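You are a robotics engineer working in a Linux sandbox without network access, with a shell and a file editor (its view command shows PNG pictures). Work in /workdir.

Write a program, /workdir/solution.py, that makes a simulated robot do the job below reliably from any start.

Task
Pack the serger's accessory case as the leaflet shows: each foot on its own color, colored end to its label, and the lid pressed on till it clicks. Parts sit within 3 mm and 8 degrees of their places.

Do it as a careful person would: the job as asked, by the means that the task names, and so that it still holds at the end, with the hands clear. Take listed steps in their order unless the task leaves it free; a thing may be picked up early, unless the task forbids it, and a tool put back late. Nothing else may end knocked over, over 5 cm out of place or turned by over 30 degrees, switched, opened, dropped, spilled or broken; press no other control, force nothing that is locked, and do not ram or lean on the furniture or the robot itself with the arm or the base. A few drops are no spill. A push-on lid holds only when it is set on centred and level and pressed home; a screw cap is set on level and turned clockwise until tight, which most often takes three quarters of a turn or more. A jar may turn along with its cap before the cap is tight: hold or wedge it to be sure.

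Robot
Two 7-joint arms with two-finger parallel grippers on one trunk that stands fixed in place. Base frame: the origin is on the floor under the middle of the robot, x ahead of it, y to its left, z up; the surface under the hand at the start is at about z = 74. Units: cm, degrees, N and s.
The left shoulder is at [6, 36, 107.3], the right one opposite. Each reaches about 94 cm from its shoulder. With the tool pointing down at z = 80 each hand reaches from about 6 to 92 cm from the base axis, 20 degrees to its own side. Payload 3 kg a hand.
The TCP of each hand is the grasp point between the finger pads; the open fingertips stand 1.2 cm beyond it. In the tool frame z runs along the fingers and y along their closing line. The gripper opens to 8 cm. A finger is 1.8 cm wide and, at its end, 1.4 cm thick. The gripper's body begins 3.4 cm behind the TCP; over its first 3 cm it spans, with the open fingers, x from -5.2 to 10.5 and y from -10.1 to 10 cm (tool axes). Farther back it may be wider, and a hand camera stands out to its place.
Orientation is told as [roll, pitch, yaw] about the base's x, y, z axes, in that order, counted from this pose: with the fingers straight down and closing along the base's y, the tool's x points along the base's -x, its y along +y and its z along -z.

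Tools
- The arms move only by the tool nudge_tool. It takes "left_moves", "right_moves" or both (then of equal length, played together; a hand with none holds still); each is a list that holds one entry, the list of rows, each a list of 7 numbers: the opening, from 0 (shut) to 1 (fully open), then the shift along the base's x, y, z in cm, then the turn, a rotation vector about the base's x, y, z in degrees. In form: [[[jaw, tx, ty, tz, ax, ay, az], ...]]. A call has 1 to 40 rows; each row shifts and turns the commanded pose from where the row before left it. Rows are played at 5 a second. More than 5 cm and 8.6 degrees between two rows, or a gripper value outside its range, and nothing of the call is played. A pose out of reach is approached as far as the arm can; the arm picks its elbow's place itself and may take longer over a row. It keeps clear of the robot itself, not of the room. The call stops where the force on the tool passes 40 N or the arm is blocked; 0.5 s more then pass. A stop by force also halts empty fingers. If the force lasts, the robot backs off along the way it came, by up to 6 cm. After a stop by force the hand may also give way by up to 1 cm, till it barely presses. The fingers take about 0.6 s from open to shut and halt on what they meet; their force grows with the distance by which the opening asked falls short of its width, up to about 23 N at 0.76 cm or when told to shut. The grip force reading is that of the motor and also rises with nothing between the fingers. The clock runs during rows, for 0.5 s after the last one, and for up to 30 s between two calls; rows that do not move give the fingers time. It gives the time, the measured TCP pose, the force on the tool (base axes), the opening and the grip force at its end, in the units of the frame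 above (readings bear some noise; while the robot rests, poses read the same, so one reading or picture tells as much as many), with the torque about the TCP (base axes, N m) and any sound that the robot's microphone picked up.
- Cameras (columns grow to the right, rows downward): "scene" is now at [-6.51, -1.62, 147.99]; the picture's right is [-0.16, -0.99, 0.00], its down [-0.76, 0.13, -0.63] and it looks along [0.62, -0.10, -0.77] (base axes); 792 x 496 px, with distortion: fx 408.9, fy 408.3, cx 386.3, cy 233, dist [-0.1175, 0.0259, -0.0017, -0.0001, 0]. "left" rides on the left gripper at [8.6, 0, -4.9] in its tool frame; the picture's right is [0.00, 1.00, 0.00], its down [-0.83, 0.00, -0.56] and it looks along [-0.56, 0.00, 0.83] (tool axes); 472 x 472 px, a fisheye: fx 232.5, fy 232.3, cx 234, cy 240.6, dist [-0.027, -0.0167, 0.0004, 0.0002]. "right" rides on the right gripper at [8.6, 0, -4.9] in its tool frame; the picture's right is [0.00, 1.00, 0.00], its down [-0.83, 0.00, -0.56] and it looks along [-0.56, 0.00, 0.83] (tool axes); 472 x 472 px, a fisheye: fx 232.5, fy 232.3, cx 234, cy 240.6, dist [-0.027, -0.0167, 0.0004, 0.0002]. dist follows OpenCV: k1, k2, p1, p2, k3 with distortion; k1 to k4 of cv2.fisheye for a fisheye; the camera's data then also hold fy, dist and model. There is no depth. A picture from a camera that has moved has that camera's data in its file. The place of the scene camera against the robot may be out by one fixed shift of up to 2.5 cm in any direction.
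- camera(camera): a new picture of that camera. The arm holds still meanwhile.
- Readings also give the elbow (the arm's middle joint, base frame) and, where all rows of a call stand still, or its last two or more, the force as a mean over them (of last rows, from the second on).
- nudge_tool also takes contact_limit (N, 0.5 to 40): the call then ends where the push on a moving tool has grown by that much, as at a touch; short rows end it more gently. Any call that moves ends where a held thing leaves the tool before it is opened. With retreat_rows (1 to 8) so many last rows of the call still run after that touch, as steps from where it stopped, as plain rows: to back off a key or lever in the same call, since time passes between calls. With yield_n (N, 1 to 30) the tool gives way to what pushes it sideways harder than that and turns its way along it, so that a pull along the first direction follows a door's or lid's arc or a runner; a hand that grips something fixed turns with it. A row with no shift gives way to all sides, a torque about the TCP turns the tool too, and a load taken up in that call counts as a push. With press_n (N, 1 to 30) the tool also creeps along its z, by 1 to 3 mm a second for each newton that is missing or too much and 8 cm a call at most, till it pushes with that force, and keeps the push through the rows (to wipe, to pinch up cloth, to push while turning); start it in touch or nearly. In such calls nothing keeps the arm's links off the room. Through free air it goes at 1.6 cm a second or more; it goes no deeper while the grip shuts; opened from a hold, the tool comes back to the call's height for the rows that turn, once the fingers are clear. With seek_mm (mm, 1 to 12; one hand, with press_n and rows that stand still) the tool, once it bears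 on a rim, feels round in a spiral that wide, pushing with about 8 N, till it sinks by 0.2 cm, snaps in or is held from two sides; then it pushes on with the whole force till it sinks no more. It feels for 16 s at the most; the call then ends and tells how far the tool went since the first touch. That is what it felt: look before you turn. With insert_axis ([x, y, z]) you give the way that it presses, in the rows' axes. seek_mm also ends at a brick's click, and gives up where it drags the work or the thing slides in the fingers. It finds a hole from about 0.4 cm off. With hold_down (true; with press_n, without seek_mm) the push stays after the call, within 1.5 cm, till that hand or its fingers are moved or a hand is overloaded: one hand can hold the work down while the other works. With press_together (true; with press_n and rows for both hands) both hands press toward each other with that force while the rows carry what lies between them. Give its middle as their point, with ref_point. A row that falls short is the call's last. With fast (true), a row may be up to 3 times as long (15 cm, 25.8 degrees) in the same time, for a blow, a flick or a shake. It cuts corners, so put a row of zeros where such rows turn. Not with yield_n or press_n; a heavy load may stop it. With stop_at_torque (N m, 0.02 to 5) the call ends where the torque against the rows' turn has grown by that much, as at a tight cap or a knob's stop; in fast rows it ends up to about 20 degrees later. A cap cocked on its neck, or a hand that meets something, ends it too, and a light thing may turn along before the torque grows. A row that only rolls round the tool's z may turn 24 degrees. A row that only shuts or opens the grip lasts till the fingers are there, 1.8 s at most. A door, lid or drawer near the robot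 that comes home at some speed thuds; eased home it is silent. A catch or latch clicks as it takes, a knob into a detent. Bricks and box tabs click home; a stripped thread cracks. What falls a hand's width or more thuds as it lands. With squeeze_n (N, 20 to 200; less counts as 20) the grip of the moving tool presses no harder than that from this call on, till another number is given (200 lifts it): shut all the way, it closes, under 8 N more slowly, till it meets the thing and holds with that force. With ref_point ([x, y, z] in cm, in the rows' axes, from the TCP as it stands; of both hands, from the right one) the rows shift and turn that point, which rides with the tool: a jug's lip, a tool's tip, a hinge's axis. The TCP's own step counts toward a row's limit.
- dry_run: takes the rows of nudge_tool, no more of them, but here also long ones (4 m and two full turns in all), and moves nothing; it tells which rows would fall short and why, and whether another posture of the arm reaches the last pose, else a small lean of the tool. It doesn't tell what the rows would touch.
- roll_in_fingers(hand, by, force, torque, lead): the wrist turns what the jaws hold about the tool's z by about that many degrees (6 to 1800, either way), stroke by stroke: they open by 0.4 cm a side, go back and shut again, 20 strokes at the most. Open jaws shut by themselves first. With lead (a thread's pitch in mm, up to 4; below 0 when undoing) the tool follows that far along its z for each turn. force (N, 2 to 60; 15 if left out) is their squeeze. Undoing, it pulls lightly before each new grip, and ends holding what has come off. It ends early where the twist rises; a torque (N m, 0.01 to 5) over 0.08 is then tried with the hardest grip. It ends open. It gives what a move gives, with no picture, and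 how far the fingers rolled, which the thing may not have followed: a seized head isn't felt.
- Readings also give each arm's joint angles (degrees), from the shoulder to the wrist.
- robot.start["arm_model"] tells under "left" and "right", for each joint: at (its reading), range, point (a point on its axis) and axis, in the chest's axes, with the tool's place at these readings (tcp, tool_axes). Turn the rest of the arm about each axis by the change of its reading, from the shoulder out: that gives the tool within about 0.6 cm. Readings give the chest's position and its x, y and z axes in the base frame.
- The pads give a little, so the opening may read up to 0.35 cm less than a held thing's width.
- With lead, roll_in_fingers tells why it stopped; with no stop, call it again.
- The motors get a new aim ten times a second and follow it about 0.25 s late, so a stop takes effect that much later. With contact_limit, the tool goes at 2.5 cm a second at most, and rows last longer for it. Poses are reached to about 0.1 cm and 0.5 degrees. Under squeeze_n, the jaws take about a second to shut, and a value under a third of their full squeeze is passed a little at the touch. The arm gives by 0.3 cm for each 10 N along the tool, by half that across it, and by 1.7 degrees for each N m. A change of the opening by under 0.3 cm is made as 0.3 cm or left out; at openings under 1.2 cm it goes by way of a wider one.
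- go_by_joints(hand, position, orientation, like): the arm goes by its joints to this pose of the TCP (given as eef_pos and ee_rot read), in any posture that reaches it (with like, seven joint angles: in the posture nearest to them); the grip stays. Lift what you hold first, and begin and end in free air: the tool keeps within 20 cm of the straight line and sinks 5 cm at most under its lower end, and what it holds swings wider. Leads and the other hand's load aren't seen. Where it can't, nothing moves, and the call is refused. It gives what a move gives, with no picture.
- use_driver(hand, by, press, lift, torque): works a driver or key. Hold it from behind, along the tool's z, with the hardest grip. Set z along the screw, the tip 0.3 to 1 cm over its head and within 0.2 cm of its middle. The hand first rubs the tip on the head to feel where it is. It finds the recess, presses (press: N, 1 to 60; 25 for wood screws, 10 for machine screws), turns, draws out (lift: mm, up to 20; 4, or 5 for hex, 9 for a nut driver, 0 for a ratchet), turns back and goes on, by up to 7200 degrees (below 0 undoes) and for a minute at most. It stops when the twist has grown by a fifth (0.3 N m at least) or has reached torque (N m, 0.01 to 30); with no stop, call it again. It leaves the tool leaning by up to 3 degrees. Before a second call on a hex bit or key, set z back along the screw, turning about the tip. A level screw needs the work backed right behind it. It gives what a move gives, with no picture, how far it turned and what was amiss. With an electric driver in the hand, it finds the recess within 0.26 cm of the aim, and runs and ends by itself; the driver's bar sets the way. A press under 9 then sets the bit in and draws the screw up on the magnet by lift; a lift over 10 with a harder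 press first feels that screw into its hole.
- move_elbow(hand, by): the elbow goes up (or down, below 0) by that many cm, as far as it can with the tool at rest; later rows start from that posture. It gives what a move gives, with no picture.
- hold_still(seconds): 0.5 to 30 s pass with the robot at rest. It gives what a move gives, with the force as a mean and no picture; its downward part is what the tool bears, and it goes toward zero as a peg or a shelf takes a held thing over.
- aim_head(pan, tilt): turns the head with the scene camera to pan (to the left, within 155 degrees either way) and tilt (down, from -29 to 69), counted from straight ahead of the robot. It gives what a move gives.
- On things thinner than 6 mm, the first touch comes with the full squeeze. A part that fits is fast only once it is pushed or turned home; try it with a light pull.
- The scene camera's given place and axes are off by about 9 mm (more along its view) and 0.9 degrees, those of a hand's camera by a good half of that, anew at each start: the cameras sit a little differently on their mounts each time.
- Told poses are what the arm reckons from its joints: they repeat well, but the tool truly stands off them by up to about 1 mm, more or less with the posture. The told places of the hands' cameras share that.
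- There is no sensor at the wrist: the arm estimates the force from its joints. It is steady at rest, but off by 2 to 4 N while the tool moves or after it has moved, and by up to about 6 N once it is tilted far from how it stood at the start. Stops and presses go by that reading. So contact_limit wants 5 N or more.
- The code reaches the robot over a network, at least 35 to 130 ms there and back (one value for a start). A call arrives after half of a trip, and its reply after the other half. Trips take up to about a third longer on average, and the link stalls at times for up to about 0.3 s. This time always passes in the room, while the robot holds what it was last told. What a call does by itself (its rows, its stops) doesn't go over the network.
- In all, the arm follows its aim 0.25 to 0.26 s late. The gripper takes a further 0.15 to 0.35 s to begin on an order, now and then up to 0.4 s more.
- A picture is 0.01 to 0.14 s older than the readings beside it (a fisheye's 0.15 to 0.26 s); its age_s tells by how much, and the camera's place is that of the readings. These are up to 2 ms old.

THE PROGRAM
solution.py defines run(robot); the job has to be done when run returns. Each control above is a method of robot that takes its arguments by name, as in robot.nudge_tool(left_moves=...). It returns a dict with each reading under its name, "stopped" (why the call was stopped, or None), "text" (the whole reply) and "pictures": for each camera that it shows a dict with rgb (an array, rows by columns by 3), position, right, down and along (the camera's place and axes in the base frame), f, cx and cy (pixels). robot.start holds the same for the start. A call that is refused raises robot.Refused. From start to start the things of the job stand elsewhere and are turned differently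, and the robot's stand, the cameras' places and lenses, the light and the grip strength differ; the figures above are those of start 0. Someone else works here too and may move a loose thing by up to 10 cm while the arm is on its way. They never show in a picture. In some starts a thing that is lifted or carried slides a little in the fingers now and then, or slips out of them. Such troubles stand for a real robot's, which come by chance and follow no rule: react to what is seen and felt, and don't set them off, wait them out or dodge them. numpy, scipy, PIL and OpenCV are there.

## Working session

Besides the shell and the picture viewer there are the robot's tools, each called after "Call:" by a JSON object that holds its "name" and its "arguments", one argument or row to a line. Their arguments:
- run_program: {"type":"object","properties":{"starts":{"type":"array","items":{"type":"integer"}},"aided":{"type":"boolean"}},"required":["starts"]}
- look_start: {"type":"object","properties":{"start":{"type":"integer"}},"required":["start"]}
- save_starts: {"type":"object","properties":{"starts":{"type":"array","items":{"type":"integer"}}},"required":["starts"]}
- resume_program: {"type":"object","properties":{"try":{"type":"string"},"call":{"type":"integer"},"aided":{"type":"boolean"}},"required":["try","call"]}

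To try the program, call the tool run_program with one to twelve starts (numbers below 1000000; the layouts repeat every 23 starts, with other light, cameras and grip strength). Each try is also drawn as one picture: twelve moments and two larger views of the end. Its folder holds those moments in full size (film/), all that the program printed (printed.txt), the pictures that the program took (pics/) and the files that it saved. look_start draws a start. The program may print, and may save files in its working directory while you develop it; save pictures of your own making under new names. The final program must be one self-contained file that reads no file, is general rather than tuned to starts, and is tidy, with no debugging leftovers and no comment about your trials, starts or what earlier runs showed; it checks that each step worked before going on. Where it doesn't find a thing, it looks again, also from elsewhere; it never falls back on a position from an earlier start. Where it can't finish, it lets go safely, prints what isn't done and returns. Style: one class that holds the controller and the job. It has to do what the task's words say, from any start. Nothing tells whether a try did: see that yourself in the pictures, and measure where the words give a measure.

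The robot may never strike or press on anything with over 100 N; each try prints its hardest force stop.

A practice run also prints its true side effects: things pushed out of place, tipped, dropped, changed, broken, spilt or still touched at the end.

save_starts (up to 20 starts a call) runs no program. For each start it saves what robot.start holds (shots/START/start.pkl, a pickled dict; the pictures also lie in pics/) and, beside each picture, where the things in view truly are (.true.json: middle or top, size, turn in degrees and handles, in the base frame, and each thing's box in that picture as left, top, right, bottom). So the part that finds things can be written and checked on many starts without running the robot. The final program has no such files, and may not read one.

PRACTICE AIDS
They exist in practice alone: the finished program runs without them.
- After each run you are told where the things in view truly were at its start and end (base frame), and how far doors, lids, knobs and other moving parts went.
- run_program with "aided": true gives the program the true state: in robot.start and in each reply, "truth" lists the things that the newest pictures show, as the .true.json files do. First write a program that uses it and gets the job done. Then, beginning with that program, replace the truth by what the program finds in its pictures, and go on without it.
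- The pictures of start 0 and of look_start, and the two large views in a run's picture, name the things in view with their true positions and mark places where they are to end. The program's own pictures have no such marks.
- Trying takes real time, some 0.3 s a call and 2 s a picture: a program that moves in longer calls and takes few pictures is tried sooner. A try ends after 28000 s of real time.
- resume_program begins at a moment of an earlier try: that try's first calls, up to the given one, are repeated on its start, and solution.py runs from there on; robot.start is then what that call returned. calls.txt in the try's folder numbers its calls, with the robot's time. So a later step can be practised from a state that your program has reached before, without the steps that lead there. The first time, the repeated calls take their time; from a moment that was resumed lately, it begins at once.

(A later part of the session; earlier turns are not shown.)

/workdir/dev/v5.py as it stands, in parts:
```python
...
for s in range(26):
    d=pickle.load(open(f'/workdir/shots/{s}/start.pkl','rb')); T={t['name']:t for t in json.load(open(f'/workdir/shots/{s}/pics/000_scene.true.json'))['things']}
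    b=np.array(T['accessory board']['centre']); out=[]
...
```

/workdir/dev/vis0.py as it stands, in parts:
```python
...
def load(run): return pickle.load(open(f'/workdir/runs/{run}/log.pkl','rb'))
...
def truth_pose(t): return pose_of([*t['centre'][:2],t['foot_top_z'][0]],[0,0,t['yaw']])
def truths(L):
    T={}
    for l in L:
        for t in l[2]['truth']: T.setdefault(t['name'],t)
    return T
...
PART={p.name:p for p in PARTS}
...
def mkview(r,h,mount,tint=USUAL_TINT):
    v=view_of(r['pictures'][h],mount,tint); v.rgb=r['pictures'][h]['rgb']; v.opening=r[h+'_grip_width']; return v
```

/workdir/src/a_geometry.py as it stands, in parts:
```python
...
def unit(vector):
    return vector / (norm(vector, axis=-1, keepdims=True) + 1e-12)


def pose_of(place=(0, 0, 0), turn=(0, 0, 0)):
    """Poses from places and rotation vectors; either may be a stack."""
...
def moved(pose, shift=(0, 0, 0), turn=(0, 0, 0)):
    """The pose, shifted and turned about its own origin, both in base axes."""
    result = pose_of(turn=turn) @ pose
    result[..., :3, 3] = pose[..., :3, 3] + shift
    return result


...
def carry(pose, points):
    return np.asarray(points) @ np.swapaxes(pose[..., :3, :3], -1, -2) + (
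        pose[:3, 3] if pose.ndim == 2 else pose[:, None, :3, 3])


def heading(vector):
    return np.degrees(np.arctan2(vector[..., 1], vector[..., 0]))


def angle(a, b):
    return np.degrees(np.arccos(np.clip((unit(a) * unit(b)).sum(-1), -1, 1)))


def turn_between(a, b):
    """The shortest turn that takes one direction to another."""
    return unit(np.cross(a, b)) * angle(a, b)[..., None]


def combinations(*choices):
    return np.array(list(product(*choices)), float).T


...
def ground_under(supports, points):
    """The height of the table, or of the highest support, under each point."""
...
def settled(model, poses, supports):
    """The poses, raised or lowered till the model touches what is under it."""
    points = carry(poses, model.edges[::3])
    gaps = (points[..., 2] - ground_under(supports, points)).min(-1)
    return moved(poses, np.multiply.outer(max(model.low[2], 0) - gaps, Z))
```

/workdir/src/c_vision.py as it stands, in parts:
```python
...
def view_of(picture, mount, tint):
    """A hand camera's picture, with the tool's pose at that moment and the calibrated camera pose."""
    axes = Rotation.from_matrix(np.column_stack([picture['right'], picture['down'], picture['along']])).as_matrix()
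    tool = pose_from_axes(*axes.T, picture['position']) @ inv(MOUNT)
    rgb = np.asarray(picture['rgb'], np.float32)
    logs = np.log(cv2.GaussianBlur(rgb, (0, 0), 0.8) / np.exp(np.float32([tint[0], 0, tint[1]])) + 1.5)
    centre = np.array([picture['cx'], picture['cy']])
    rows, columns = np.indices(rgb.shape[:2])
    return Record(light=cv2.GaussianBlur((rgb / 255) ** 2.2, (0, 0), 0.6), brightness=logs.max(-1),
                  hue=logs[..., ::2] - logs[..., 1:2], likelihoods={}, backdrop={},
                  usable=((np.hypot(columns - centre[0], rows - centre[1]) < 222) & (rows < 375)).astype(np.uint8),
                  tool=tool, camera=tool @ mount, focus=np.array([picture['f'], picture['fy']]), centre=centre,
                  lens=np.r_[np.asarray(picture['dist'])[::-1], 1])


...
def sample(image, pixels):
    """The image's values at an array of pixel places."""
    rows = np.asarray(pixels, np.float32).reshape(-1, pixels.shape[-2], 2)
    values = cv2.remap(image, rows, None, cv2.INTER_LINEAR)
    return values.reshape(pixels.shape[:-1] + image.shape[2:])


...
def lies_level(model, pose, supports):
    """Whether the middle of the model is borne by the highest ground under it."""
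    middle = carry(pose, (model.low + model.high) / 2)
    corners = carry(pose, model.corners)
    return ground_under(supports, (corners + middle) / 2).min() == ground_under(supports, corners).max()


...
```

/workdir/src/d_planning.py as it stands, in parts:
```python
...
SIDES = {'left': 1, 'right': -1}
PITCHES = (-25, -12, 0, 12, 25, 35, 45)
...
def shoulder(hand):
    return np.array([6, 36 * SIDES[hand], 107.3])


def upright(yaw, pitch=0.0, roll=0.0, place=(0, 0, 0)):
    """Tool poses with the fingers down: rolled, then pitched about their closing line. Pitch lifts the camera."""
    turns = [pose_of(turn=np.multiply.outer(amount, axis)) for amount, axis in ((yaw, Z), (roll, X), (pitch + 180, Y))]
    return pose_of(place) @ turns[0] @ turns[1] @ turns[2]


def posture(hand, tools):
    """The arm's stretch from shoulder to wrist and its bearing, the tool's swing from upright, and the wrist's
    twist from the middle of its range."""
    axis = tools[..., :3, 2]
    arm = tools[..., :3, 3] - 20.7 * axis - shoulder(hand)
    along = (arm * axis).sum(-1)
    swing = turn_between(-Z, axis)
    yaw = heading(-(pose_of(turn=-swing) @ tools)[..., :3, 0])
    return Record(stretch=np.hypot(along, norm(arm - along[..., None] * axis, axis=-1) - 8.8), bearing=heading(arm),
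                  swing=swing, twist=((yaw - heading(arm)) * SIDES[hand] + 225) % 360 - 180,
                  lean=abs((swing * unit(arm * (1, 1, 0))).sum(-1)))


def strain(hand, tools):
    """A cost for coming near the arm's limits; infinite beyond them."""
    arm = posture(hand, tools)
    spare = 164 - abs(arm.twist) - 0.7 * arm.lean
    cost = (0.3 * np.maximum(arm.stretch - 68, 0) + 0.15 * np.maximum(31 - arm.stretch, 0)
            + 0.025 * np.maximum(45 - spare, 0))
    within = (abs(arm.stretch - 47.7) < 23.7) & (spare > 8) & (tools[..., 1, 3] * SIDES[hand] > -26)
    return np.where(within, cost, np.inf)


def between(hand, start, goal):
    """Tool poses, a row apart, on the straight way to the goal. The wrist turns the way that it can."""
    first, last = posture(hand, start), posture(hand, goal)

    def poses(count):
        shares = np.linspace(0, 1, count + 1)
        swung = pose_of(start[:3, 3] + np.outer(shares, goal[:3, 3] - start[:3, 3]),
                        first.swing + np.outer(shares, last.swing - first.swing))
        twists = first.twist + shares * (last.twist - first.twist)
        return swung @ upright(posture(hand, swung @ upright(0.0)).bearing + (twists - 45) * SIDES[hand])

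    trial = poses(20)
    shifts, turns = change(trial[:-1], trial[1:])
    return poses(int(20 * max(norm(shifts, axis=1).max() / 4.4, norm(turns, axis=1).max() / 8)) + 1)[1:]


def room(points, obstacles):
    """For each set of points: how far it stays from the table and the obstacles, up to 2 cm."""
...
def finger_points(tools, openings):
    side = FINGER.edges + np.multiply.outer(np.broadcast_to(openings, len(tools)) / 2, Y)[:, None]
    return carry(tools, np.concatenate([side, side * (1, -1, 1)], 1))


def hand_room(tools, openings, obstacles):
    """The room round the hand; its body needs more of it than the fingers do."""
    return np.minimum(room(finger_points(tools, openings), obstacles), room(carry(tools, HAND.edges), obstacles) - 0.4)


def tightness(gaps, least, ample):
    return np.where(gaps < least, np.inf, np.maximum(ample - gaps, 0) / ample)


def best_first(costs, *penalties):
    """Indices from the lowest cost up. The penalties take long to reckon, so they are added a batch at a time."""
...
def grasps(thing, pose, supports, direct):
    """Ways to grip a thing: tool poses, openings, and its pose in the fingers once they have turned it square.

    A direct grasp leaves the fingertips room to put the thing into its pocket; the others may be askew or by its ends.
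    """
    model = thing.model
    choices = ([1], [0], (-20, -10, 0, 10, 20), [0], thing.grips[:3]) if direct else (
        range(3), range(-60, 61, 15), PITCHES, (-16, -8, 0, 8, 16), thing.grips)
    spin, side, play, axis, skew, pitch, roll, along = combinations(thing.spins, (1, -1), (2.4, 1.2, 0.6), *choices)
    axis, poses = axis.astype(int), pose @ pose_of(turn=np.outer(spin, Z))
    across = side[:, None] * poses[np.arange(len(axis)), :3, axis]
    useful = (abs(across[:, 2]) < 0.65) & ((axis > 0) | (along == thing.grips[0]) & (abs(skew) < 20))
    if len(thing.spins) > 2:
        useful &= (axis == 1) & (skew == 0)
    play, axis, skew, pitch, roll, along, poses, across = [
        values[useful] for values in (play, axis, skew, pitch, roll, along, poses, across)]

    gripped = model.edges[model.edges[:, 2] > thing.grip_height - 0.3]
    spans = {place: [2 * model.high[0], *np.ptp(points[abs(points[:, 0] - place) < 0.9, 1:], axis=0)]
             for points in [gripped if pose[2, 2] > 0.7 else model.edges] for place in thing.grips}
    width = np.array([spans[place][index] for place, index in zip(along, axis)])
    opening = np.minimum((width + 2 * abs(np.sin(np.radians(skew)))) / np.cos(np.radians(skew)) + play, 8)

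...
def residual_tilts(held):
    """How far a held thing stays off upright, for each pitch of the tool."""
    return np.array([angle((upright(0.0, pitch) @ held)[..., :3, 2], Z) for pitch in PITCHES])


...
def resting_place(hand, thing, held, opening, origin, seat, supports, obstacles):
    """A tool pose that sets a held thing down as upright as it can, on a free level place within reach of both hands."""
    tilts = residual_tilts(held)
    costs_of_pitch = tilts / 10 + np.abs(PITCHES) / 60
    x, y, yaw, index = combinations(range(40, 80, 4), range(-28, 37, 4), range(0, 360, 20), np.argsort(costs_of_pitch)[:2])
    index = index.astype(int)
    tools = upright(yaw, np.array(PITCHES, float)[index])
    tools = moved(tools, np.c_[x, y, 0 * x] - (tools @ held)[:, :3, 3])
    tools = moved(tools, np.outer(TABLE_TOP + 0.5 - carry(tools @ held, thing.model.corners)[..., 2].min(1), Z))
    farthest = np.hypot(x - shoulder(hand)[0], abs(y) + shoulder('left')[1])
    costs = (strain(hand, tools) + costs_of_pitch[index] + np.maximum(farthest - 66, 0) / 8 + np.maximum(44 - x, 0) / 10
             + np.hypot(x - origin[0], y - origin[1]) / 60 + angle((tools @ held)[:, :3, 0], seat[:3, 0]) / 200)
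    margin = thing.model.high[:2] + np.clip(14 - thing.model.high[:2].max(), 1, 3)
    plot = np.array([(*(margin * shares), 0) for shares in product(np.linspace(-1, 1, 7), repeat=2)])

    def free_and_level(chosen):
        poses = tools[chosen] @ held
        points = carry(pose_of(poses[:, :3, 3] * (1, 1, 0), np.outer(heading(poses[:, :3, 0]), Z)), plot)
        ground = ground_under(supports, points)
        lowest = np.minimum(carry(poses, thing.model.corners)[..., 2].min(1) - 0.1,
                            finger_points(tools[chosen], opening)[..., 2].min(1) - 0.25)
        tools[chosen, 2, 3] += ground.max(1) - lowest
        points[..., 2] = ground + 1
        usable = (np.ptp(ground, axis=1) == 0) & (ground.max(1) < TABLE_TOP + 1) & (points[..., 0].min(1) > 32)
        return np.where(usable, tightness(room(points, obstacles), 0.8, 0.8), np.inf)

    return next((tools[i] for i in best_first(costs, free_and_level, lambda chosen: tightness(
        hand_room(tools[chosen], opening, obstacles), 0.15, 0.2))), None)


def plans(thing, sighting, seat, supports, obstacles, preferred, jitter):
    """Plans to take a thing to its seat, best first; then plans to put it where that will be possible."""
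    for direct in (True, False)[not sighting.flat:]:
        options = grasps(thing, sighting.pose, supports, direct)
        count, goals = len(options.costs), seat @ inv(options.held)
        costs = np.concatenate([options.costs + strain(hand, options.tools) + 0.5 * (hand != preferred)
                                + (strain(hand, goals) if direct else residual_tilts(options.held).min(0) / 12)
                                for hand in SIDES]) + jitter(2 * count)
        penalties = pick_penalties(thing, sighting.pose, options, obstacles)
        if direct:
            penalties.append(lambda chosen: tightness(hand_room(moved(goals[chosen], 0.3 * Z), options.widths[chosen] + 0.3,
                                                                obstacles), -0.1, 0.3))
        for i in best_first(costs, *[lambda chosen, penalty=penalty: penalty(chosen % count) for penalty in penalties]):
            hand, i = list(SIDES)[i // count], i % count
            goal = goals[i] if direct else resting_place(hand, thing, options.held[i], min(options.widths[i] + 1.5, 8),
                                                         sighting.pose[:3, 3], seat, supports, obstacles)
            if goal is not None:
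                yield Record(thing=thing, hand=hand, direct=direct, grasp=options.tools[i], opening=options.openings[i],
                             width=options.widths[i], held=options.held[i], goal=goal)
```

```bash
cd /workdir && cat > dev/t_plan.py <<'E'
exec(open('/workdir/dev/vis0.py').read())
import json
def layout(s):
    T={}
    for c in ['scene','left','right']:
        for t in json.load(open(f'/workdir/shots/{s}/pics/000_{c}.true.json'))['things']: T[t['name']]=t
    b=T['accessory board']; mat=pose_of([*b['centre'][:2],74],Z*(b['yaw']+90)); case=truth_pose(T['accessory case'])
    lf=T.get('accessory case leaflet')
    leaf=pose_of([*lf['centre'][:2],74],Z*(lf['yaw']+90))@pose_of(X*-9.65) if lf else mat@pose_of((18.3,-8 if s==12 else -3,0))
    poses={}
    for p in PARTS+[LID]:
        t=T['accessory case lid' if p is LID else p.name]; yaw=t['yaw']+(90 if 'foot' in p.name else 0); mid=(p.model.low+p.model.high)/2
        a=np.radians(np.arange(0,360,5)) if t['tilt']<60 else np.array([0.])
        P=pose_of(turn=Z*yaw)@pose_of(turn=np.c_[np.cos(a),np.sin(a),0*a]*t['tilt'])
        P=settled(p.model,moved(P,np.array(t['centre'])-P[:,:3,:3]@mid),[(MAT,mat)])
        poses[p.name]=P[carry(P,mid[None])[:,0,2].argmin()]
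    return mat,case,leaf,poses
def describe(pl,pose):
    g=pl.grasp; a=posture(pl.hand,g); b=posture(pl.hand,pl.goal); loc=inv(pose)@g
    ax=abs(pl.held[1,:3]).argmax()
    return '%s %s ax%d skew %.0f pitch %.0f roll %.0f open %.1f/%.1f at %.1f tipz %.2f str %.1f tw %.0f -> %s pitch %.0f str %.1f tw %.0f tilt %.0f'%(pl.hand[0],'direct' if pl.direct else 'RELOC',ax,angle(pl.held[1,ax]*pose[:3,ax],g[:3,1]),np.degrees(np.arcsin(g[2,0])),np.degrees(np.arcsin(g[2,1])),pl.opening,pl.width,loc[0,3],finger_points(g[None],pl.width)[...,2].min()-carry(pose,PART.get(pl.thing.name,LID).model.corners)[:,2].min(),a.stretch,a.twist,(pl.goal@pl.held)[:3,3].round(1),np.degrees(np.arcsin(pl.goal[2,0])),b.stretch,b.twist,angle((pl.goal@pl.held)[:3,2],Z))
if __name__=='__main__':
  for s in map(int,sys.argv[1:]):
    mat,case,leaf,poses=layout(s); hand='left'; print('layout',s); sup=[(MAT,mat),(CASE_BLOCK,case)]
    for p in PARTS+[LID]:
        for attempt in range(3):
            t=time.time()
            obs=[(MAT,mat),(CASE_BLOCK,case),(SURROUNDS,mat),(LEAFLET,leaf@pose_of(X*-0.3))]+[(q.model,poses[q.name]) for q in PARTS+[LID] if q is not p]
            pose=poses[p.name]; flat=pose[2,2]>.999 and lies_level(p.model,pose,sup)
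            pl=next(plans(p,Record(pose=pose,flat=flat),case@p.seat,sup,obs,hand,np.zeros),None)
            if pl is None: print('  ',p.name,'NO PLAN',pose[:3,3],'%.1fs'%(time.time()-t)); break
            if not pl.direct or attempt or '-v' in sys.argv or abs(pl.grasp[2,0])>.1 or pl.opening-pl.width<2: print('  ',p.name,describe(pl,pose),'%.1fs'%(time.time()-t))
            hand=pl.hand; P=pl.goal@pl.held
            if pl.direct: poses[p.name]=P; break
            poses[p.name]=settled(p.model,pose_of(P[:3,3],Z*heading(P[:3,0]))[None],sup)[0]
        else: print('  ',p.name,'NEVER DIRECT')
E
(python3 dev/t_plan.py 0 1 2 3 4 5 6 7 8 9 10 > tmp/o0.txt 2>&1 & python3 dev/t_plan.py 11 12 13 14 15 16 17 18 19 20 21 22 > tmp/o1.txt 2>&1; wait); grep -v "direct ax1 skew 0 pitch -\?0 roll -\?0 open" tmp/o0.txt | cut -c1-190; grep -c direct tmp/o0.txt
```

```text
layout 0
   thimble l direct ax1 skew 0 pitch -10 roll 0 open 4.1/1.7 at -0.0 tipz 0.50 str 67.9 tw 79 -> [ 62.8 -17.5  76.4] pitch -10 str 67.5 tw 90 tilt 0 0.4s
   needle inserter l RELOC ax1 skew 3 pitch -25 roll -8 open 3.6/1.2 at 0.5 tipz 0.56 str 67.3 tw 0 -> [44.  16.  74.5] pitch -25 str 43.9 tw -112 tilt 8 0.7s
   looper brush r RELOC ax1 skew 15 pitch 25 roll 0 open 4.2/1.2 at 0.8 tipz 0.25 str 66.1 tw -40 -> [ 44.  -12.   74.1] pitch 25 str 43.4 tw 4 tilt 0 0.5s
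layout 1
   piping foot l RELOC ax0 skew 15 pitch 35 roll 0 open 7.4/4.4 at -0.0 tipz 0.39 str 66.2 tw -99 -> [44.  16.  74.5] pitch -25 str 32.2 tw 103 tilt 30 0.4s
   elastic foot l RELOC ax1 skew 3 pitch -0 roll -8 open 4.2/1.8 at -0.4 tipz 0.47 str 62.6 tw 96 -> [44.   0.  74.2] pitch -12 str 47.1 tw -76 tilt 1 0.9s
   ruffle foot r RELOC ax1 skew 3 pitch -0 roll -8 open 4.2/1.8 at -0.5 tipz 0.61 str 50.9 tw -60 -> [44.   8.  74.2] pitch -12 str 54.5 tw -108 tilt 2 0.9s
   needle inserter l RELOC ax1 skew 0 pitch -0 roll 0 open 3.6/1.2 at 0.3 tipz 0.25 str 67.9 tw -9 -> [60.  8. 75.] pitch -0 str 52.7 tw -107 tilt 0 0.9s
   looper brush r RELOC ax1 skew 45 pitch -12 roll 0 open 6.1/1.2 at 0.9 tipz 0.25 str 64.3 tw 22 -> [60.  8. 75.] pitch -12 str 58.2 tw 87 tilt 0 0.7s
layout 2
   blind hem foot l RELOC ax1 skew 0 pitch -0 roll 0 open 4.2/1.8 at 0.0 tipz 0.20 str 38.8 tw 47 -> [44. 16. 74.] pitch -0 str 35.9 tw -107 tilt 0 0.8s
   oil bottle l direct ax1 skew 0 pitch -20 roll 0 open 4.7/2.3 at -0.5 tipz 0.42 str 26.6 tw -104 -> [62.9 12.2 76.4] pitch -20 str 51.5 tw -30 tilt 0 0.1s
   needle inserter l RELOC ax0 skew 1 pitch 25 roll -8 open 8.0/6.8 at 0.0 tipz 0.44 str 62.3 tw -117 -> [44.  12.  74.2] pitch 45 str 32.2 tw -89 tilt 6 0.4s
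   looper brush r RELOC ax1 skew 60 pitch -25 roll 0 open 8.0/1.2 at 0.9 tipz 0.25 str 67.7 tw 98 -> [44.  -4.  74.1] pitch -25 str 40.0 tw -23 tilt 0 0.5s
   lid l direct ax1 skew 0 pitch -10 roll 0 open 4.0/1.6 at -0.0 tipz 4.05 str 67.9 tw 57 -> [60.9  5.1 76.1] pitch -10 str 52.9 tw -20 tilt 0 0.1s
layout 3
   elastic foot l direct ax1 skew 0 pitch 10 roll 0 open 4.2/1.8 at -0.0 tipz 0.45 str 71.2 tw -63 -> [58.   1.7 76.4] pitch 10 str 51.6 tw -100 tilt 0 0.2s
   cording foot l RELOC ax1 skew 30 pitch 35 roll 0 open 5.6/1.8 at -0.1 tipz 0.21 str 65.7 tw -129 -> [44. 12. 74.] pitch 35 str 32.6 tw -92 tilt 0 0.5s
   looper brush r RELOC ax1 skew 0 pitch -12 roll 0 open 3.6/1.2 at 0.9 tipz 0.25 str 64.0 tw -22 -> [ 44.  -12.   74.1] pitch -12 str 36.2 tw -6 tilt 0 0.6s
   looper brush r RELOC ax1 skew 0 pitch -0 roll 0 open 3.6/1.2 at 0.9 tipz 0.25 str 38.4 tw -2 -> [ 44.  -12.   74.1] pitch -0 str 38.4 tw -2 tilt 0 0.7s
   looper brush r RELOC ax1 skew 0 pitch -0 roll 0 open 3.6/1.2 at 0.9 tipz 0.25 str 38.4 tw -2 -> [ 44.  -12.   74.1] pitch -0 str 38.4 tw -2 tilt 0 0.7s
   looper brush NEVER DIRECT
layout 4
   piping foot l RELOC ax1 skew 22 pitch 12 roll 0 open 4.2/1.8 at -0.3 tipz 0.47 str 49.2 tw -12 -> [44.  16.  74.1] pitch 12 str 39.1 tw 70 tilt 0 0.6s
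   blind hem foot l direct ax1 skew 0 pitch -20 roll 0 open 4.2/1.8 at -0.0 tipz 0.45 str 68.3 tw 100 -> [68.1 -0.1 76.4] pitch -20 str 58.5 tw 77 tilt 0 0.2s
   cording foot l direct ax1 skew 0 pitch 20 roll 0 open 4.2/1.8 at -0.0 tipz 0.45 str 61.5 tw -55 -> [ 67.8 -19.1  76.4] pitch 20 str 70.0 tw -91 tilt 0 0.1s
   ruffle foot l direct ax1 skew 0 pitch -20 roll 0 open 4.2/1.8 at -0.0 tipz 0.45 str 67.3 tw -5 -> [ 67.8 -15.3  76.4] pitch -20 str 67.4 tw 87 tilt 0 0.1s
   beading foot l RELOC ax1 skew 15 pitch 35 roll 0 open 4.8/1.8 at -0.4 tipz 0.78 str 70.9 tw -134 -> [52.   8.  74.2] pitch 45 str 39.8 tw -93 tilt 5 0.5s
   beading foot l direct ax1 skew 0 pitch 10 roll 0 open 4.2/1.8 at -0.0 tipz 0.45 str 43.9 tw -102 -> [ 67.9 -11.5  76.4] pitch 10 str 67.2 tw -97 tilt 0 0.7s
   thimble l RELOC ax1 skew 120 pitch -0 roll 0 open 4.1/1.7 at 0.0 tipz 0.25 str 48.2 tw 71 -> [44.  16.  74.1] pitch -0 str 35.9 tw -107 tilt 0 1.1s
   thimble r direct ax1 skew 120 pitch -0 roll 0 open 4.1/1.7 at 0.0 tipz 0.50 str 56.7 tw -21 -> [ 72.6 -18.3  76.4] pitch -0 str 60.7 tw 61 tilt 0 0.6s
   needle case l RELOC ax1 skew 120 pitch 35 roll 0 open 8.0/1.5 at -0.5 tipz 0.18 str 70.7 tw -149 -> [52.  0. 74.] pitch 35 str 58.1 tw -7 tilt 0 0.8s
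   oil bottle r RELOC ax0 skew 0 pitch -25 roll 0 open 8.0/6.7 at -0.0 tipz 0.65 str 64.9 tw 103 -> [48.   8.  74.6] pitch 45 str 66.1 tw 83 tilt 20 1.0s
   needle inserter l RELOC ax1 skew 30 pitch 45 roll 0 open 4.9/1.2 at 0.5 tipz 0.29 str 70.3 tw -94 -> [52.   8.  74.1] pitch 45 str 54.7 tw -10 tilt 0 1.0s
layout 5
   blind hem foot l RELOC ax0 skew 7 pitch -0 roll -8 open 6.8/4.4 at 0.1 tipz 0.42 str 41.8 tw 75 -> [44.  16.  74.2] pitch 12 str 38.7 tw 89 tilt 1 0.8s
   cording foot l RELOC ax1 skew 3 pitch -12 roll 8 open 4.2/1.8 at 0.2 tipz 0.53 str 65.5 tw 55 -> [44.  16.  74.1] pitch -25 str 34.8 tw -39 tilt 0 0.6s
   ruffle foot l RELOC ax1 skew 11 pitch -12 roll -8 open 4.2/1.8 at 0.5 tipz 0.60 str 66.9 tw -7 -> [44.  16.  74.1] pitch -25 str 34.8 tw -40 tilt 2 0.8s
   thimble l direct ax1 skew 90 pitch -10 roll 0 open 4.1/1.7 at 0.0 tipz 0.50 str 67.4 tw 59 -> [ 63.8 -16.8  76.4] pitch -10 str 67.4 tw 84 tilt 0 0.4s
   needle inserter l RELOC ax1 skew 6 pitch -0 roll 0 open 3.6/1.2 at 0.7 tipz 0.77 str 57.7 tw -28 -> [40.  20.  74.3] pitch 12 str 32.2 tw 105 tilt 3 0.6s
layout 6
   piping foot l RELOC ax0 skew 0 pitch -12 roll 0 open 6.8/4.4 at -0.0 tipz 0.20 str 65.1 tw 41 -> [ 44. -16.  74.] pitch -12 str 59.2 tw -84 tilt 0 0.4s
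   elastic foot l RELOC ax1 skew 0 pitch -0 roll 0 open 4.2/1.8 at -0.0 tipz 0.20 str 52.8 tw -17 -> [44. 20. 74.] pitch -0 str 34.3 tw 88 tilt 0 0.8s
   needle inserter l RELOC ax1 skew 60 pitch -25 roll 0 open 6.5/1.2 at -1.2 tipz 0.25 str 71.2 tw -25 -> [44.  16.  74.1] pitch -25 str 34.9 tw -37 tilt 0 1.0s
   looper brush l RELOC ax1 skew 30 pitch -12 roll 0 open 4.9/1.2 at 0.3 tipz 0.25 str 69.7 tw 33 -> [ 44.  -16.   74.1] pitch -12 str 53.7 tw 17 tilt 0 0.6s
layout 7
   elastic foot l RELOC ax1 skew 9 pitch -0 roll -8 open 4.2/1.8 at 0.2 tipz 0.63 str 41.7 tw 89 -> [44.  16.  74.2] pitch 12 str 39.5 tw 70 tilt 3 0.7s
   ruffle foot l RELOC ax1 skew 10 pitch -0 roll -8 open 4.2/1.8 at 0.4 tipz 0.49 str 46.3 tw 66 -> [44.  16.  74.2] pitch -12 str 39.8 tw -110 tilt 3 0.9s
   beading foot l RELOC ax1 skew 0 pitch -0 roll 0 open 4.2/1.8 at 0.0 tipz 0.20 str 55.0 tw -45 -> [48. 12. 74.] pitch -0 str 41.1 tw -105 tilt 0 0.7s
   needle case l direct ax1 skew 180 pitch -10 roll 0 open 3.9/1.5 at 0.0 tipz 0.42 str 67.4 tw 21 -> [67.8 -5.8 76.4] pitch -10 str 64.6 tw -13 tilt 0 0.1s
   needle inserter l direct ax1 skew 0 pitch -10 roll 0 open 3.6/1.2 at 0.3 tipz 0.50 str 50.8 tw -13 -> [ 71.4 -10.   76.4] pitch -10 str 70.0 tw -12 tilt 0 0.2s
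   looper brush r direct ax1 skew 0 pitch -10 roll 0 open 3.6/1.2 at 0.9 tipz 0.50 str 67.8 tw 22 -> [71.4  1.7 76.4] pitch -10 str 65.2 tw -18 tilt 0 0.1s
layout 8
   blind hem foot l RELOC ax1 skew 10 pitch -0 roll -8 open 4.2/1.8 at -0.1 tipz 0.50 str 49.8 tw 3 -> [44.  16.  74.2] pitch 12 str 33.0 tw -104 tilt 1 0.9s
   ruffle foot l RELOC ax0 skew 0 pitch -12 roll 0 open 6.8/4.4 at 0.0 tipz 0.39 str 39.4 tw -122 -> [44.  12.  74.6] pitch 45 str 32.3 tw -89 tilt 33 0.9s
   beading foot l RELOC ax1 skew 2 pitch -0 roll -8 open 4.2/1.8 at -0.1 tipz 0.43 str 40.7 tw -25 -> [44.  16.  74.2] pitch 12 str 33.1 tw -104 tilt 0 0.8s
   oil bottle l RELOC ax1 skew 9 pitch -0 roll 8 open 4.7/2.3 at -0.4 tipz 0.42 str 57.9 tw -110 -> [44.  16.  74.4] pitch -0 str 35.5 tw -8 tilt 6 0.9s
   needle inserter l RELOC ax1 skew 1 pitch 25 roll -8 open 3.6/1.2 at 1.0 tipz 0.74 str 63.8 tw -87 -> [44.  16.  74.1] pitch 35 str 41.8 tw -13 tilt 1 0.9s
   looper brush l RELOC ax1 skew 0 pitch 25 roll 0 open 3.6/1.2 at 1.0 tipz 0.25 str 62.0 tw -68 -> [44.  16.  74.1] pitch 25 str 42.3 tw 2 tilt 0 0.6s
layout 9
   cording foot NO PLAN [90.7 15.3 74. ] 0.1s
   thimble NO PLAN [84.493 16.038 74.947] 0.4s
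   needle case l direct ax1 skew 180 pitch -0 roll 0 open 2.1/1.5 at 0.0 tipz 0.42 str 68.7 tw -7 -> [62.8 -5.8 76.4] pitch -0 str 62.3 tw -9 tilt 0 0.1s
   needle inserter r direct ax1 skew 0 pitch -10 roll 0 open 3.6/1.2 at 0.3 tipz 0.50 str 66.4 tw 31 -> [ 66.4 -10.   76.4] pitch -10 str 56.2 tw -25 tilt 0 0.0s
layout 10
   cording foot l RELOC ax1 skew 0 pitch -12 roll 0 open 4.2/1.8 at -0.0 tipz 0.20 str 65.5 tw 64 -> [48. 12. 74.] pitch -12 str 38.2 tw 78 tilt 0 0.9s
   needle case l RELOC ax0 skew 180 pitch -12 roll 0 open 8.0/5.7 at 0.0 tipz 0.17 str 68.8 tw 63 -> [48.  8. 74.] pitch -12 str 46.5 tw -104 tilt 0 0.7s
   needle inserter l direct ax1 skew 0 pitch -10 roll 0 open 3.6/1.2 at 0.3 tipz 0.50 str 62.0 tw -131 -> [ 71.4 -10.   76.4] pitch -10 str 70.0 tw -12 tilt 0 0.1s
   looper brush r direct ax1 skew 0 pitch 10 roll 0 open 3.6/1.2 at 0.9 tipz 0.50 str 70.9 tw -56 -> [71.4  1.7 76.4] pitch 10 str 68.5 tw -13 tilt 0 0.1s
54
```

```bash
cd /workdir && python3 - <<'E'
s=open('src/d_planning.py').read()
i=s.index("def posture("); j=s.index("def between(")
s=s[:i]+'''def posture(hand, tools):
    """The arm's stretch from shoulder to wrist and its bearing, the tool's swing from upright and the sideways part of
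    that, the wrist's bend, and its twist from the middle of its range."""
    axis = tools[..., :3, 2]
    arm = tools[..., :3, 3] - 20.7 * axis - shoulder(hand)
    wrist = arm - 8.8 * unit(arm - (arm * axis).sum(-1, keepdims=True) * axis)
    stretch, outward, swing = norm(wrist, axis=-1), unit(arm * (1, 1, 0)), turn_between(-Z, axis)
    slope = np.arcsin(unit(wrist)[..., 2:]) - np.arccos(np.minimum(stretch / 78.6 + 6.07 / stretch, 1))[..., None] - 0.21
    yaw = heading(-(pose_of(turn=-swing) @ tools)[..., :3, 0])
    return Record(stretch=stretch, bearing=heading(arm), swing=swing, lean=abs((swing * outward).sum(-1)),
                  bend=angle(outward * np.cos(slope) + Z * np.sin(slope), axis),
                  twist=((yaw - heading(arm)) * SIDES[hand] + 225) % 360 - 180)


def strain(hand, tools, longest=71.0):
    """A cost for coming near the arm's limits; infinite beyond them."""
    arm = posture(hand, tools)
    spare = 164 - abs(arm.twist) - arm.lean * 30 / np.maximum(arm.bend, 20)
    cost = (0.3 * np.maximum(arm.stretch - 68, 0) + 0.15 * np.maximum(31 - arm.stretch, 0)
            + 0.025 * np.maximum(45 - spare, 0) + 0.04 * np.maximum(25 - arm.bend, 0))
    within = (arm.stretch > 24) & (arm.stretch < longest) & (spare > 8) & (tools[..., 1, 3] * SIDES[hand] > -26)
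    return np.where(within, cost, np.inf)


'''+s[j:]
s=s.replace('''    choices = ([1], [0], (-20, -10, 0, 10, 20), [0], thing.grips[:3]) if direct else (
        range(3), range(-60, 61, 15), PITCHES, (-16, -8, 0, 8, 16), thing.grips)
    spin, side, play, axis, skew, pitch, roll, along = combinations(thing.spins, (1, -1), (2.4, 1.2, 0.6), *choices)
''','''    choices = (thing.spins, [1], [0], (-20, -10, 0, 10, 20), [0], thing.grips[:3]) if direct else (
        [0], range(3), range(-60, 61, 15), PITCHES, (-16, -8, 0, 8, 16), thing.grips)
    side, play, spin, axis, skew, pitch, roll, along = combinations((1, -1), (2.4, 1.2, 0.6), *choices)
''')
s=s.replace('''    if len(thing.spins) > 2:
        useful &= (axis == 1) & (skew == 0)
''','')
s=s.replace('''    farthest = np.hypot(x - shoulder(hand)[0], abs(y) + shoulder('left')[1])
    costs = (strain(hand, tools) + costs_of_pitch[index] + np.maximum(farthest - 66, 0) / 8 + np.maximum(44 - x, 0) / 10
             + np.hypot(x - origin[0], y - origin[1]) / 60 + angle((tools @ held)[:, :3, 0], seat[:3, 0]) / 200)
''','''    rests = pose_of(np.c_[x, y, TABLE_TOP + 0 * x], np.outer(heading((tools @ held)[:, :3, 0]), Z))
    onward = np.min([strain(other, rests @ grip, 69) + np.minimum(strain(other, seat @ grip), 4) for other in SIDES
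                     for grip in upright(np.array([0.0, 180.0]), place=Z * thing.grip_height)], 0)
    costs = (strain(hand, tools) + costs_of_pitch[index] + 2 * np.minimum(onward, 5) + np.maximum(44 - x, 0) / 10
             + np.hypot(x - origin[0], y - origin[1]) / 60 + angle(rests[:, :3, 0], seat[:3, 0]) / 200)
''')
s=s.replace('''        poses = tools[chosen] @ held
        points = carry(pose_of(poses[:, :3, 3] * (1, 1, 0), np.outer(heading(poses[:, :3, 0]), Z)), plot)
        ground = ground_under(supports, points)
        lowest = np.minimum(carry(poses, thing.model.corners)[..., 2].min(1) - 0.1,
''','''        points = carry(rests[chosen], plot)
        ground = ground_under(supports, points)
        lowest = np.minimum(carry(tools[chosen] @ held, thing.model.corners)[..., 2].min(1) - 0.1,
''')
s=s.replace("on a free level place within reach of both hands.","on a free level place from which it can be seated.")
s=s.replace("(strain(hand, goals) if direct else residual_tilts(options.held).min(0) / 12)","(strain(hand, goals, 70.3) if direct else residual_tilts(options.held).min(0) / 8)")
open('src/d_planning.py','w').write(s)
s=open('dev/t_plan.py').read()
s=s.replace("    b=T['accessory board']","""    for r in glob.glob(f'/workdir/runs/00[69]_start{s}'): T={**truths(load(r.split('/')[-1])),**T}
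    b=T['accessory board']""").replace("-8 if s==12 else -3","-7")
s=s.replace("or abs(pl.grasp[2,0])>.1 or pl.opening-pl.width<2","or pl.opening-pl.width<1").replace("if not pl.direct or attempt or","if (not pl.direct and (attempt or pose[2,2]>.999 or pose[2,2]<.5 or abs(pl.grasp[2,0])>.5)) or")
open('dev/t_plan.py','w').write(s)
E
(python3 dev/t_plan.py 0 1 2 3 4 5 6 7 8 9 10 > tmp/o0.txt 2>&1 & python3 dev/t_plan.py 11 12 13 14 15 16 17 18 19 20 21 22 > tmp/o1.txt 2>&1; wait); cat tmp/o0.txt tmp/o1.txt | sed 's/ RELOC//; s/ open / o/; s/pitch /p/g; s/roll /r/; s/skew /s/' | cut -c1-170
```

```text
layout 0
   looper brush r ax1 s30 p25 r0 o4.9/1.2 at 0.8 tipz 0.25 str 64.1 tw -55 -> [ 44.  -12.   74.1] p25 str 43.4 tw 4 tilt 0 0.7s
layout 1
   piping foot l ax0 s15 p35 r0 o7.4/4.4 at -0.0 tipz 0.39 str 66.2 tw -99 -> [72.  36.  74.5] p-25 str 67.3 tw -117 tilt 30 0.4s
   needle inserter l ax1 s0 p-0 r0 o3.6/1.2 at 0.3 tipz 0.25 str 67.9 tw -9 -> [72. 20. 75.] p-0 str 60.1 tw 118 tilt 0 0.9s
   looper brush r ax1 s45 p-12 r0 o6.1/1.2 at 0.9 tipz 0.25 str 64.3 tw 22 -> [68.  8. 75.] p-12 str 65.4 tw 104 tilt 0 0.7s
layout 2
   blind hem foot l ax1 s0 p12 r0 o4.2/1.8 at -0.0 tipz 0.20 str 42.8 tw 46 -> [72. 28. 75.] p12 str 56.1 tw -85 tilt 0 0.6s
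   looper brush r ax1 s60 p-25 r0 o8.0/1.2 at 0.9 tipz 0.25 str 67.7 tw 98 -> [60. 24. 75.] p-25 str 68.6 tw 97 tilt 0 0.5s
layout 3
   cording foot l ax1 s45 p-12 r0 o6.9/1.8 at -0.0 tipz 0.20 str 70.3 tw 35 -> [76. 20. 75.] p-12 str 60.2 tw 59 tilt 0 0.6s
   looper brush r ax1 s0 p-12 r0 o3.6/1.2 at 0.9 tipz 0.25 str 64.0 tw -22 -> [ 64. -24.  75.] p-12 str 54.7 tw -124 tilt 0 0.7s
layout 4
   beading foot l ax1 s15 p35 r0 o4.8/1.8 at -0.4 tipz 0.78 str 70.9 tw -134 -> [52.  12.  74.2] p45 str 38.0 tw -97 tilt 5 0.4s
   thimble l ax1 s0 p-0 r0 o4.1/1.7 at 0.0 tipz 0.25 str 48.2 tw -49 -> [56.   8.  74.1] p-0 str 49.7 tw -106 tilt 0 0.6s
   needle case NO PLAN [85.7  0.2 74.9] 0.2s
   oil bottle r ax0 s0 p-25 r0 o8.0/6.7 at -0.0 tipz 0.65 str 64.9 tw 103 -> [52.  12.  74.6] p45 str 67.4 tw 100 tilt 20 1.0s
   needle inserter l ax1 s30 p45 r0 o4.9/1.2 at 0.5 tipz 0.29 str 70.3 tw -94 -> [52.  12.  74.1] p45 str 52.0 tw -13 tilt 0 0.7s
   looper brush r ax1 s0 p-0 r0 o3.6/1.2 at -2.4 tipz 0.25 str 70.9 tw -27 -> [52.   8.  74.1] p-0 str 54.9 tw 111 tilt 0 0.6s
layout 5
layout 6
   piping foot l ax0 s0 p-12 r0 o6.8/4.4 at -0.0 tipz 0.20 str 65.1 tw 41 -> [76. 20. 75.] p-12 str 68.0 tw -123 tilt 0 0.5s
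   elastic foot l ax1 s0 p-0 r0 o4.2/1.8 at -0.0 tipz 0.20 str 52.8 tw -17 -> [64. 24. 75.] p-0 str 51.4 tw 117 tilt 0 0.9s
   needle inserter NO PLAN [87.807 24.307 74.   ] 1.0s
   looper brush l ax1 s30 p-12 r0 o4.9/1.2 at -1.0 tipz 0.25 str 68.8 tw 32 -> [72. 12. 75.] p-12 str 58.7 tw 88 tilt 0 0.4s
layout 7
   beading foot l ax1 s0 p-0 r0 o4.2/1.8 at 0.0 tipz 0.20 str 55.0 tw -45 -> [68. 28. 75.] p-0 str 54.7 tw -108 tilt 0 0.8s
layout 8
   ruffle foot l ax0 s0 p35 r0 o6.8/4.4 at 0.0 tipz 0.39 str 48.0 tw 56 -> [44.  24.  74.5] p-25 str 30.8 tw -30 tilt 30 0.8s
   looper brush l ax1 s0 p25 r0 o3.6/1.2 at 1.0 tipz 0.25 str 62.0 tw -68 -> [72. 24. 75.] p25 str 63.2 tw -17 tilt 0 0.6s
layout 9
   cording foot NO PLAN [90.7 15.3 74. ] 0.2s
   thimble l ax0 s0 p-12 r0 o4.3/1.9 at 0.0 tipz 0.39 str 68.8 tw 62 -> [72.  24.  75.6] p45 str 66.6 tw 104 tilt 39 0.4s
   needle case l direct ax1 s180 p-0 r0 o2.1/1.5 at 0.0 tipz 0.42 str 68.7 tw -7 -> [62.8 -5.8 76.4] p-0 str 62.3 tw -9 tilt 0 0.1s
layout 10
   cording foot l ax1 s0 p-12 r0 o4.2/1.8 at -0.0 tipz 0.20 str 65.5 tw 64 -> [76. 28. 75.] p-12 str 59.2 tw 73 tilt 0 0.6s
   needle case l ax0 s0 p-12 r0 o8.0/5.7 at 0.0 tipz 0.17 str 68.8 tw 63 -> [76.  16.  74.9] p-12 str 61.3 tw 62 tilt 0 0.6s
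layout 11
   cording foot l ax1 s0 p-0 r0 o4.2/1.8 at 0.0 tipz 0.20 str 63.4 tw 109 -> [72. 28. 75.] p-0 str 58.6 tw -108 tilt 0 0.9s
   looper brush r ax1 s15 p-12 r0 o4.2/1.2 at 0.9 tipz 0.25 str 66.1 tw 106 -> [ 76. -12.  75.] p-12 str 63.8 tw -20 tilt 0 0.5s
layout 12
   piping foot l ax0 s0 p-12 r0 o6.8/4.4 at 0.0 tipz 0.20 str 68.3 tw 30 -> [72. 24. 75.] p-12 str 56.9 tw 98 tilt 0 0.8s
   ruffle foot l ax1 s46 p35 r0 o6.9/1.8 at 0.3 tipz 0.72 str 70.3 tw -133 -> [76.  24.  75.1] p45 str 57.0 tw -75 tilt 5 0.4s
   needle case l ax1 s0 p35 r0 o3.9/1.5 at -0.1 tipz 0.18 str 70.4 tw -84 -> [72.  24.  74.9] p35 str 60.8 tw -35 tilt 0 0.6s
   looper brush NO PLAN [93.103 22.22  74.   ] 0.2s
layout 13
   beading foot l ax0 s0 p-25 r0 o6.8/4.4 at 0.0 tipz 0.39 str 36.0 tw 49 -> [48.  24.  74.6] p45 str 48.0 tw 87 tilt 20 0.8s
   needle case l direct ax1 s0 p-0 r0 o2.1/1.5 at 0.0 tipz 0.42 str 70.7 tw -31 -> [67.8 -0.8 76.4] p-0 str 63.7 tw -14 tilt 0 0.1s
   looper brush l ax1 s45 p-25 r0 o6.1/1.2 at 1.0 tipz 0.25 str 68.3 tw 27 -> [76. 24. 75.] p-25 str 58.2 tw 101 tilt 0 0.4s
layout 14
   thimble NO PLAN [90.6 27.6 74. ] 0.1s
   looper brush r ax1 s0 p-0 r0 o3.6/1.2 at -1.0 tipz 0.25 str 67.3 tw 14 -> [40.  12.  74.1] p-0 str 50.7 tw 100 tilt 0 0.5s
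layout 15
   piping foot l ax0 s0 p-12 r0 o6.8/4.4 at 0.0 tipz 0.20 str 69.7 tw 32 -> [72. 28. 75.] p-12 str 56.1 tw 95 tilt 0 0.4s
   ruffle foot l ax0 s0 p25 r0 o6.8/4.4 at 0.0 tipz 0.20 str 68.9 tw -114 -> [72. 32. 75.] p25 str 62.7 tw 102 tilt 0 0.6s
layout 16
   elastic foot l ax1 s0 p12 r0 o4.2/1.8 at -0.0 tipz 0.20 str 45.8 tw -4 -> [56. 20. 75.] p12 str 45.6 tw -33 tilt 0 0.8s
   looper brush r ax1 s60 p-0 r0 o8.0/1.2 at 0.9 tipz 0.25 str 68.3 tw 35 -> [60. 12. 75.] p-0 str 63.8 tw -14 tilt 0 1.0s
layout 17
   piping foot NO PLAN [94.1 28.5 74. ] 0.1s
   cording foot l ax0 s0 p-0 r0 o6.8/4.4 at 0.0 tipz 0.20 str 56.6 tw -26 -> [68. 32. 75.] p-0 str 54.3 tw -31 tilt 0 0.5s
   looper brush r ax1 s30 p-25 r0 o4.9/1.2 at 0.4 tipz 0.25 str 68.7 tw 0 -> [48.  -8.  74.1] p-25 str 41.0 tw -31 tilt 0 0.7s
layout 18
   elastic foot l ax1 s0 p12 r0 o4.2/1.8 at 0.0 tipz 0.20 str 45.2 tw -13 -> [64. 36. 75.] p12 str 54.4 tw 45 tilt 0 0.8s
   blind hem foot l ax1 s15 p45 r0 o4.8/1.8 at -0.2 tipz 0.24 str 70.8 tw -131 -> [64. 32. 75.] p45 str 43.0 tw -103 tilt 0 0.3s
   needle inserter NO PLAN [91.301 25.91  74.   ] 0.2s
   looper brush r ax1 s8 p-12 r8 o1.8/1.2 at 0.3 tipz 0.29 str 67.6 tw -31 -> [ 44.  -16.   74.1] p-12 str 39.0 tw -110 tilt 0 0.9s
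layout 19
   blind hem foot l ax0 s8 p-25 r8 o6.8/4.4 at 0.1 tipz 0.40 str 41.5 tw -104 -> [64.  28.  75.4] p45 str 59.4 tw 100 tilt 20 0.5s
   ruffle foot l ax1 s0 p-0 r0 o4.2/1.8 at 0.0 tipz 0.20 str 54.5 tw -6 -> [72. 36. 75.] p-0 str 58.1 tw -115 tilt 0 0.7s
   beading foot l ax1 s0 p12 r0 o4.2/1.8 at -0.0 tipz 0.20 str 64.6 tw -99 -> [76. 20. 75.] p12 str 60.2 tw -121 tilt 0 0.5s
   oil bottle l ax1 s0 p-0 r0 o4.7/2.3 at -0.4 tipz 0.17 str 67.4 tw 27 -> [72.  36.  74.9] p-0 str 58.2 tw -55 tilt 0 0.9s
   needle inserter l ax1 s0 p-0 r0 o3.6/1.2 at 0.3 tipz 0.25 str 67.2 tw 64 -> [72. 32. 75.] p-0 str 58.1 tw 109 tilt 0 0.6s
layout 20
   blind hem foot l ax0 s0 p-0 r0 o6.8/4.4 at 0.0 tipz 0.20 str 66.4 tw 72 -> [72. 24. 75.] p-0 str 59.2 tw -25 tilt 0 0.6s
   beading foot l ax0 s15 p-0 r0 o7.4/4.4 at 0.0 tipz 0.20 str 66.7 tw -49 -> [72. 36. 75.] p-0 str 58.1 tw -35 tilt 0 0.5s
   oil bottle NO PLAN [88.372 23.178 74.   ] 0.6s
   looper brush r ax1 s30 p12 r0 o4.9/1.2 at 0.9 tipz 0.25 str 64.4 tw -59 -> [ 40.  -12.   74.1] p12 str 38.6 tw 76 tilt 0 0.5s
layout 21
   oil bottle r ax1 s0 p-0 r0 o4.7/2.3 at -0.5 tipz 0.17 str 66.0 tw 39 -> [44. 20. 74.] p-0 str 60.3 tw 21 tilt 0 0.8s
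   lid r ax1 s0 p-0 r0 o4.0/1.6 at 0.0 tipz 3.80 str 44.0 tw 58 -> [68. 12. 75.] p-0 str 69.9 tw 83 tilt 0 0.6s
layout 22
   blind hem foot NO PLAN [87.9 28.7 74. ] 0.7s
   looper brush r ax1 s15 p-12 r0 o4.2/1.2 at 0.9 tipz 0.25 str 66.9 tw 30 -> [ 72. -16.  75.] p-12 str 59.5 tw 104 tilt 0 0.3s
   lid NO PLAN [ 52.286 -21.84   74.777] 0.9s
```

```bash
cd /workdir && cat > dev/leaf_scene.py <<'E'
exec(open('/workdir/dev/vis0.py').read())
import json
out={}
for s in range(23):
    p=pickle.load(open(f'/workdir/shots/{s}/start.pkl','rb'))['pictures']['scene']; T={}
    for c in ['scene','left','right']:
        for t in json.load(open(f'/workdir/shots/{s}/pics/000_{c}.true.json'))['things']: T[t['name']]=t
    for r in glob.glob(f'/workdir/runs/00[69]_start{s}'): T={**truths(load(r.split('/')[-1])),**T}
    b=T['accessory board']; R=np.array([p['right'],p['down'],p['along']]); K=np.array([[p['f'],0,p['cx']],[0,p['fy'],p['cy']],[0,0,1.]])
    def proj(P): return cv2.projectPoints((P-p['position'])@R.T,np.zeros(3),np.zeros(3),K,np.array(p['dist']))[0][:,0]
    im=np.log(cv2.GaussianBlur(p['rgb'].astype(np.float32),(0,0),1)+2); bl=im[...,2]-im[...,0]
    x0=b['centre'][0]+18.3; h=np.linspace(.5,4,12); ys=np.arange(-25,20,.2)
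    def edge(y,side):
        a=sample(bl,proj(np.c_[x0+h*.364,y+side*20.3+0*h,74+h])); o=sample(bl,proj(np.c_[x0+h*.364,y+side*22+0*h,74+h])); return np.median(a-o)
    sc=[edge(y,1)+edge(y,-1) for y in ys]; y=ys[np.argmax(sc)]; lf=T.get('accessory case leaflet')
    out[s]=(lf['centre'][1] if lf else y); print(s,'mat y',b['centre'][1],'est %.1f (%.2f)'%(y,max(sc)),lf and lf['centre'][:2])
pickle.dump(out,open('/workdir/tmp/leafy.pkl','wb'))
E
python3 dev/leaf_scene.py
```

```text
0 mat y -9.0 est -10.6 (0.80) [93.4, -10.1]
1 mat y -9.0 est -20.0 (0.77) [93.9, -18.5]
2 mat y 5.0 est 3.0 (0.78) [94.2, 3.5]
3 mat y -4.0 est -10.0 (0.64) [94.3, -8.6]
4 mat y -9.7 est 13.2 (0.38) [104.9, -12.2]
5 mat y -4.0 est -7.4 (0.61) [94.5, -4.1]
6 mat y 1.0 est -1.6 (0.68) [93.7, -4.0]
7 mat y -4.0 est 12.4 (0.34) [98.2, -6.8]
8 mat y 1.3 est -4.0 (0.86) [94.3, -3.3]
9 mat y -4.0 est -11.8 (0.75) [94.6, -11.0]
10 mat y -4.0 est -5.6 (0.81) None
11 mat y -4.0 est -9.2 (0.75) [94.2, -8.7]
12 mat y 1.0 est -7.2 (0.39) [104.0, -7.2]
13 mat y 1.0 est -1.0 (0.29) [99.0, -2.4]
14 mat y 6.0 est -8.8 (0.70) None
15 mat y 5.3 est -12.6 (0.52) None
16 mat y -9.7 est -13.8 (0.65) [94.3, -13.8]
17 mat y 1.0 est 1.6 (0.49) None
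18 mat y 6.0 est -0.6 (0.15) None
19 mat y 6.0 est 1.0 (0.29) None
20 mat y 6.0 est -2.6 (0.41) [94.5, -3.1]
21 mat y -11.5 est -19.0 (0.65) None
22 mat y 6.0 est 1.0 (0.83) [94.0, 1.8]
```

```bash
cd /workdir && python3 - <<'E'
s=open('dev/t_plan.py').read()
s=s.replace("mat@pose_of((18.3,-7,0))","pose_of((mat[0,3]+18.3,pickle.load(open('/workdir/tmp/leafy.pkl','rb'))[s]+.8,74))")
s=s.replace("print('  ',p.name,'NO PLAN',pose[:3,3],","print('  ',p.name,'NO PLAN',pose[:3,3],heading(pose[:3,0]).round(),'leaf',leaf[:2,3],")
open('dev/t_plan.py','w').write(s)
s=open('src/d_planning.py').read()
s=s.replace('''    onward = np.min([strain(other, rests @ grip, 69) + np.minimum(strain(other, seat @ grip), 4) for other in SIDES
                     for grip in upright(np.array([0.0, 180.0]), place=Z * thing.grip_height)], 0)
''','''    grips = upright(np.array([0.0, 180.0]), place=Z * (thing.grip_height + 1))
    onward = np.min([strain(other, rests @ grip, 69) + np.minimum(strain(other, seat @ grip), 4)
                     for other in SIDES for grip in grips], 0)
''')
s=s.replace('''    return next((tools[i] for i in best_first(costs, free_and_level, lambda chosen: tightness(
        hand_room(tools[chosen], opening, obstacles), 0.15, 0.2))), None)
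''','''    def roomy(chosen):
        later = np.min([room(carry(rests[chosen] @ grip, HAND.edges), obstacles) for grip in grips], 0)
        return tightness(hand_room(tools[chosen], opening, obstacles), 0.15, 0.2) + tightness(later, 1, 2)

    return next((tools[i] for i in best_first(costs, free_and_level, roomy)), None)
''')
s=s.replace("+ np.maximum(44 - x, 0) / 10\n","+ np.maximum(abs(x - 54) - 10, 0) / 20\n")
open('src/d_planning.py','w').write(s)
E
(python3 dev/t_plan.py 4 6 9 12 14 > tmp/o0.txt 2>&1 & python3 dev/t_plan.py 17 18 20 22 15 > tmp/o1.txt 2>&1; wait); cat tmp/o0.txt tmp/o1.txt | grep -E "layout|NO PLAN|NEVER|Error|File" | cut -c1-170
```

```text
layout 4
   needle case NO PLAN [85.7  0.2 74.9] -96.0 leaf [ 95.25 -12.2 ] 0.1s
layout 6
   needle inserter NO PLAN [87.807 24.307 74.   ] 47.0 leaf [84.05 -4.  ] 1.3s
layout 9
   cording foot NO PLAN [90.7 15.3 74. ] -29.0 leaf [ 84.95 -11.  ] 0.2s
layout 12
   looper brush NO PLAN [93.103 22.22  74.   ] 82.0 leaf [94.351 -7.368] 0.1s
layout 14
layout 17
   piping foot NO PLAN [94.1 28.5 74. ] -74.0 leaf [89.5  2.4] 0.1s
layout 18
   needle inserter NO PLAN [91.301 25.91  74.   ] 83.0 leaf [89.5  0.2] 0.3s
layout 20
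   oil bottle NO PLAN [88.372 23.178 74.   ] 38.0 leaf [84.851 -2.932] 0.5s
layout 22
   blind hem foot NO PLAN [87.9 28.7 74. ] -135.0 leaf [84.35  1.8 ] 0.8s
   lid NO PLAN [ 52.286 -21.84   74.777] 88.0 leaf [84.35  1.8 ] 2.9s
layout 15
```

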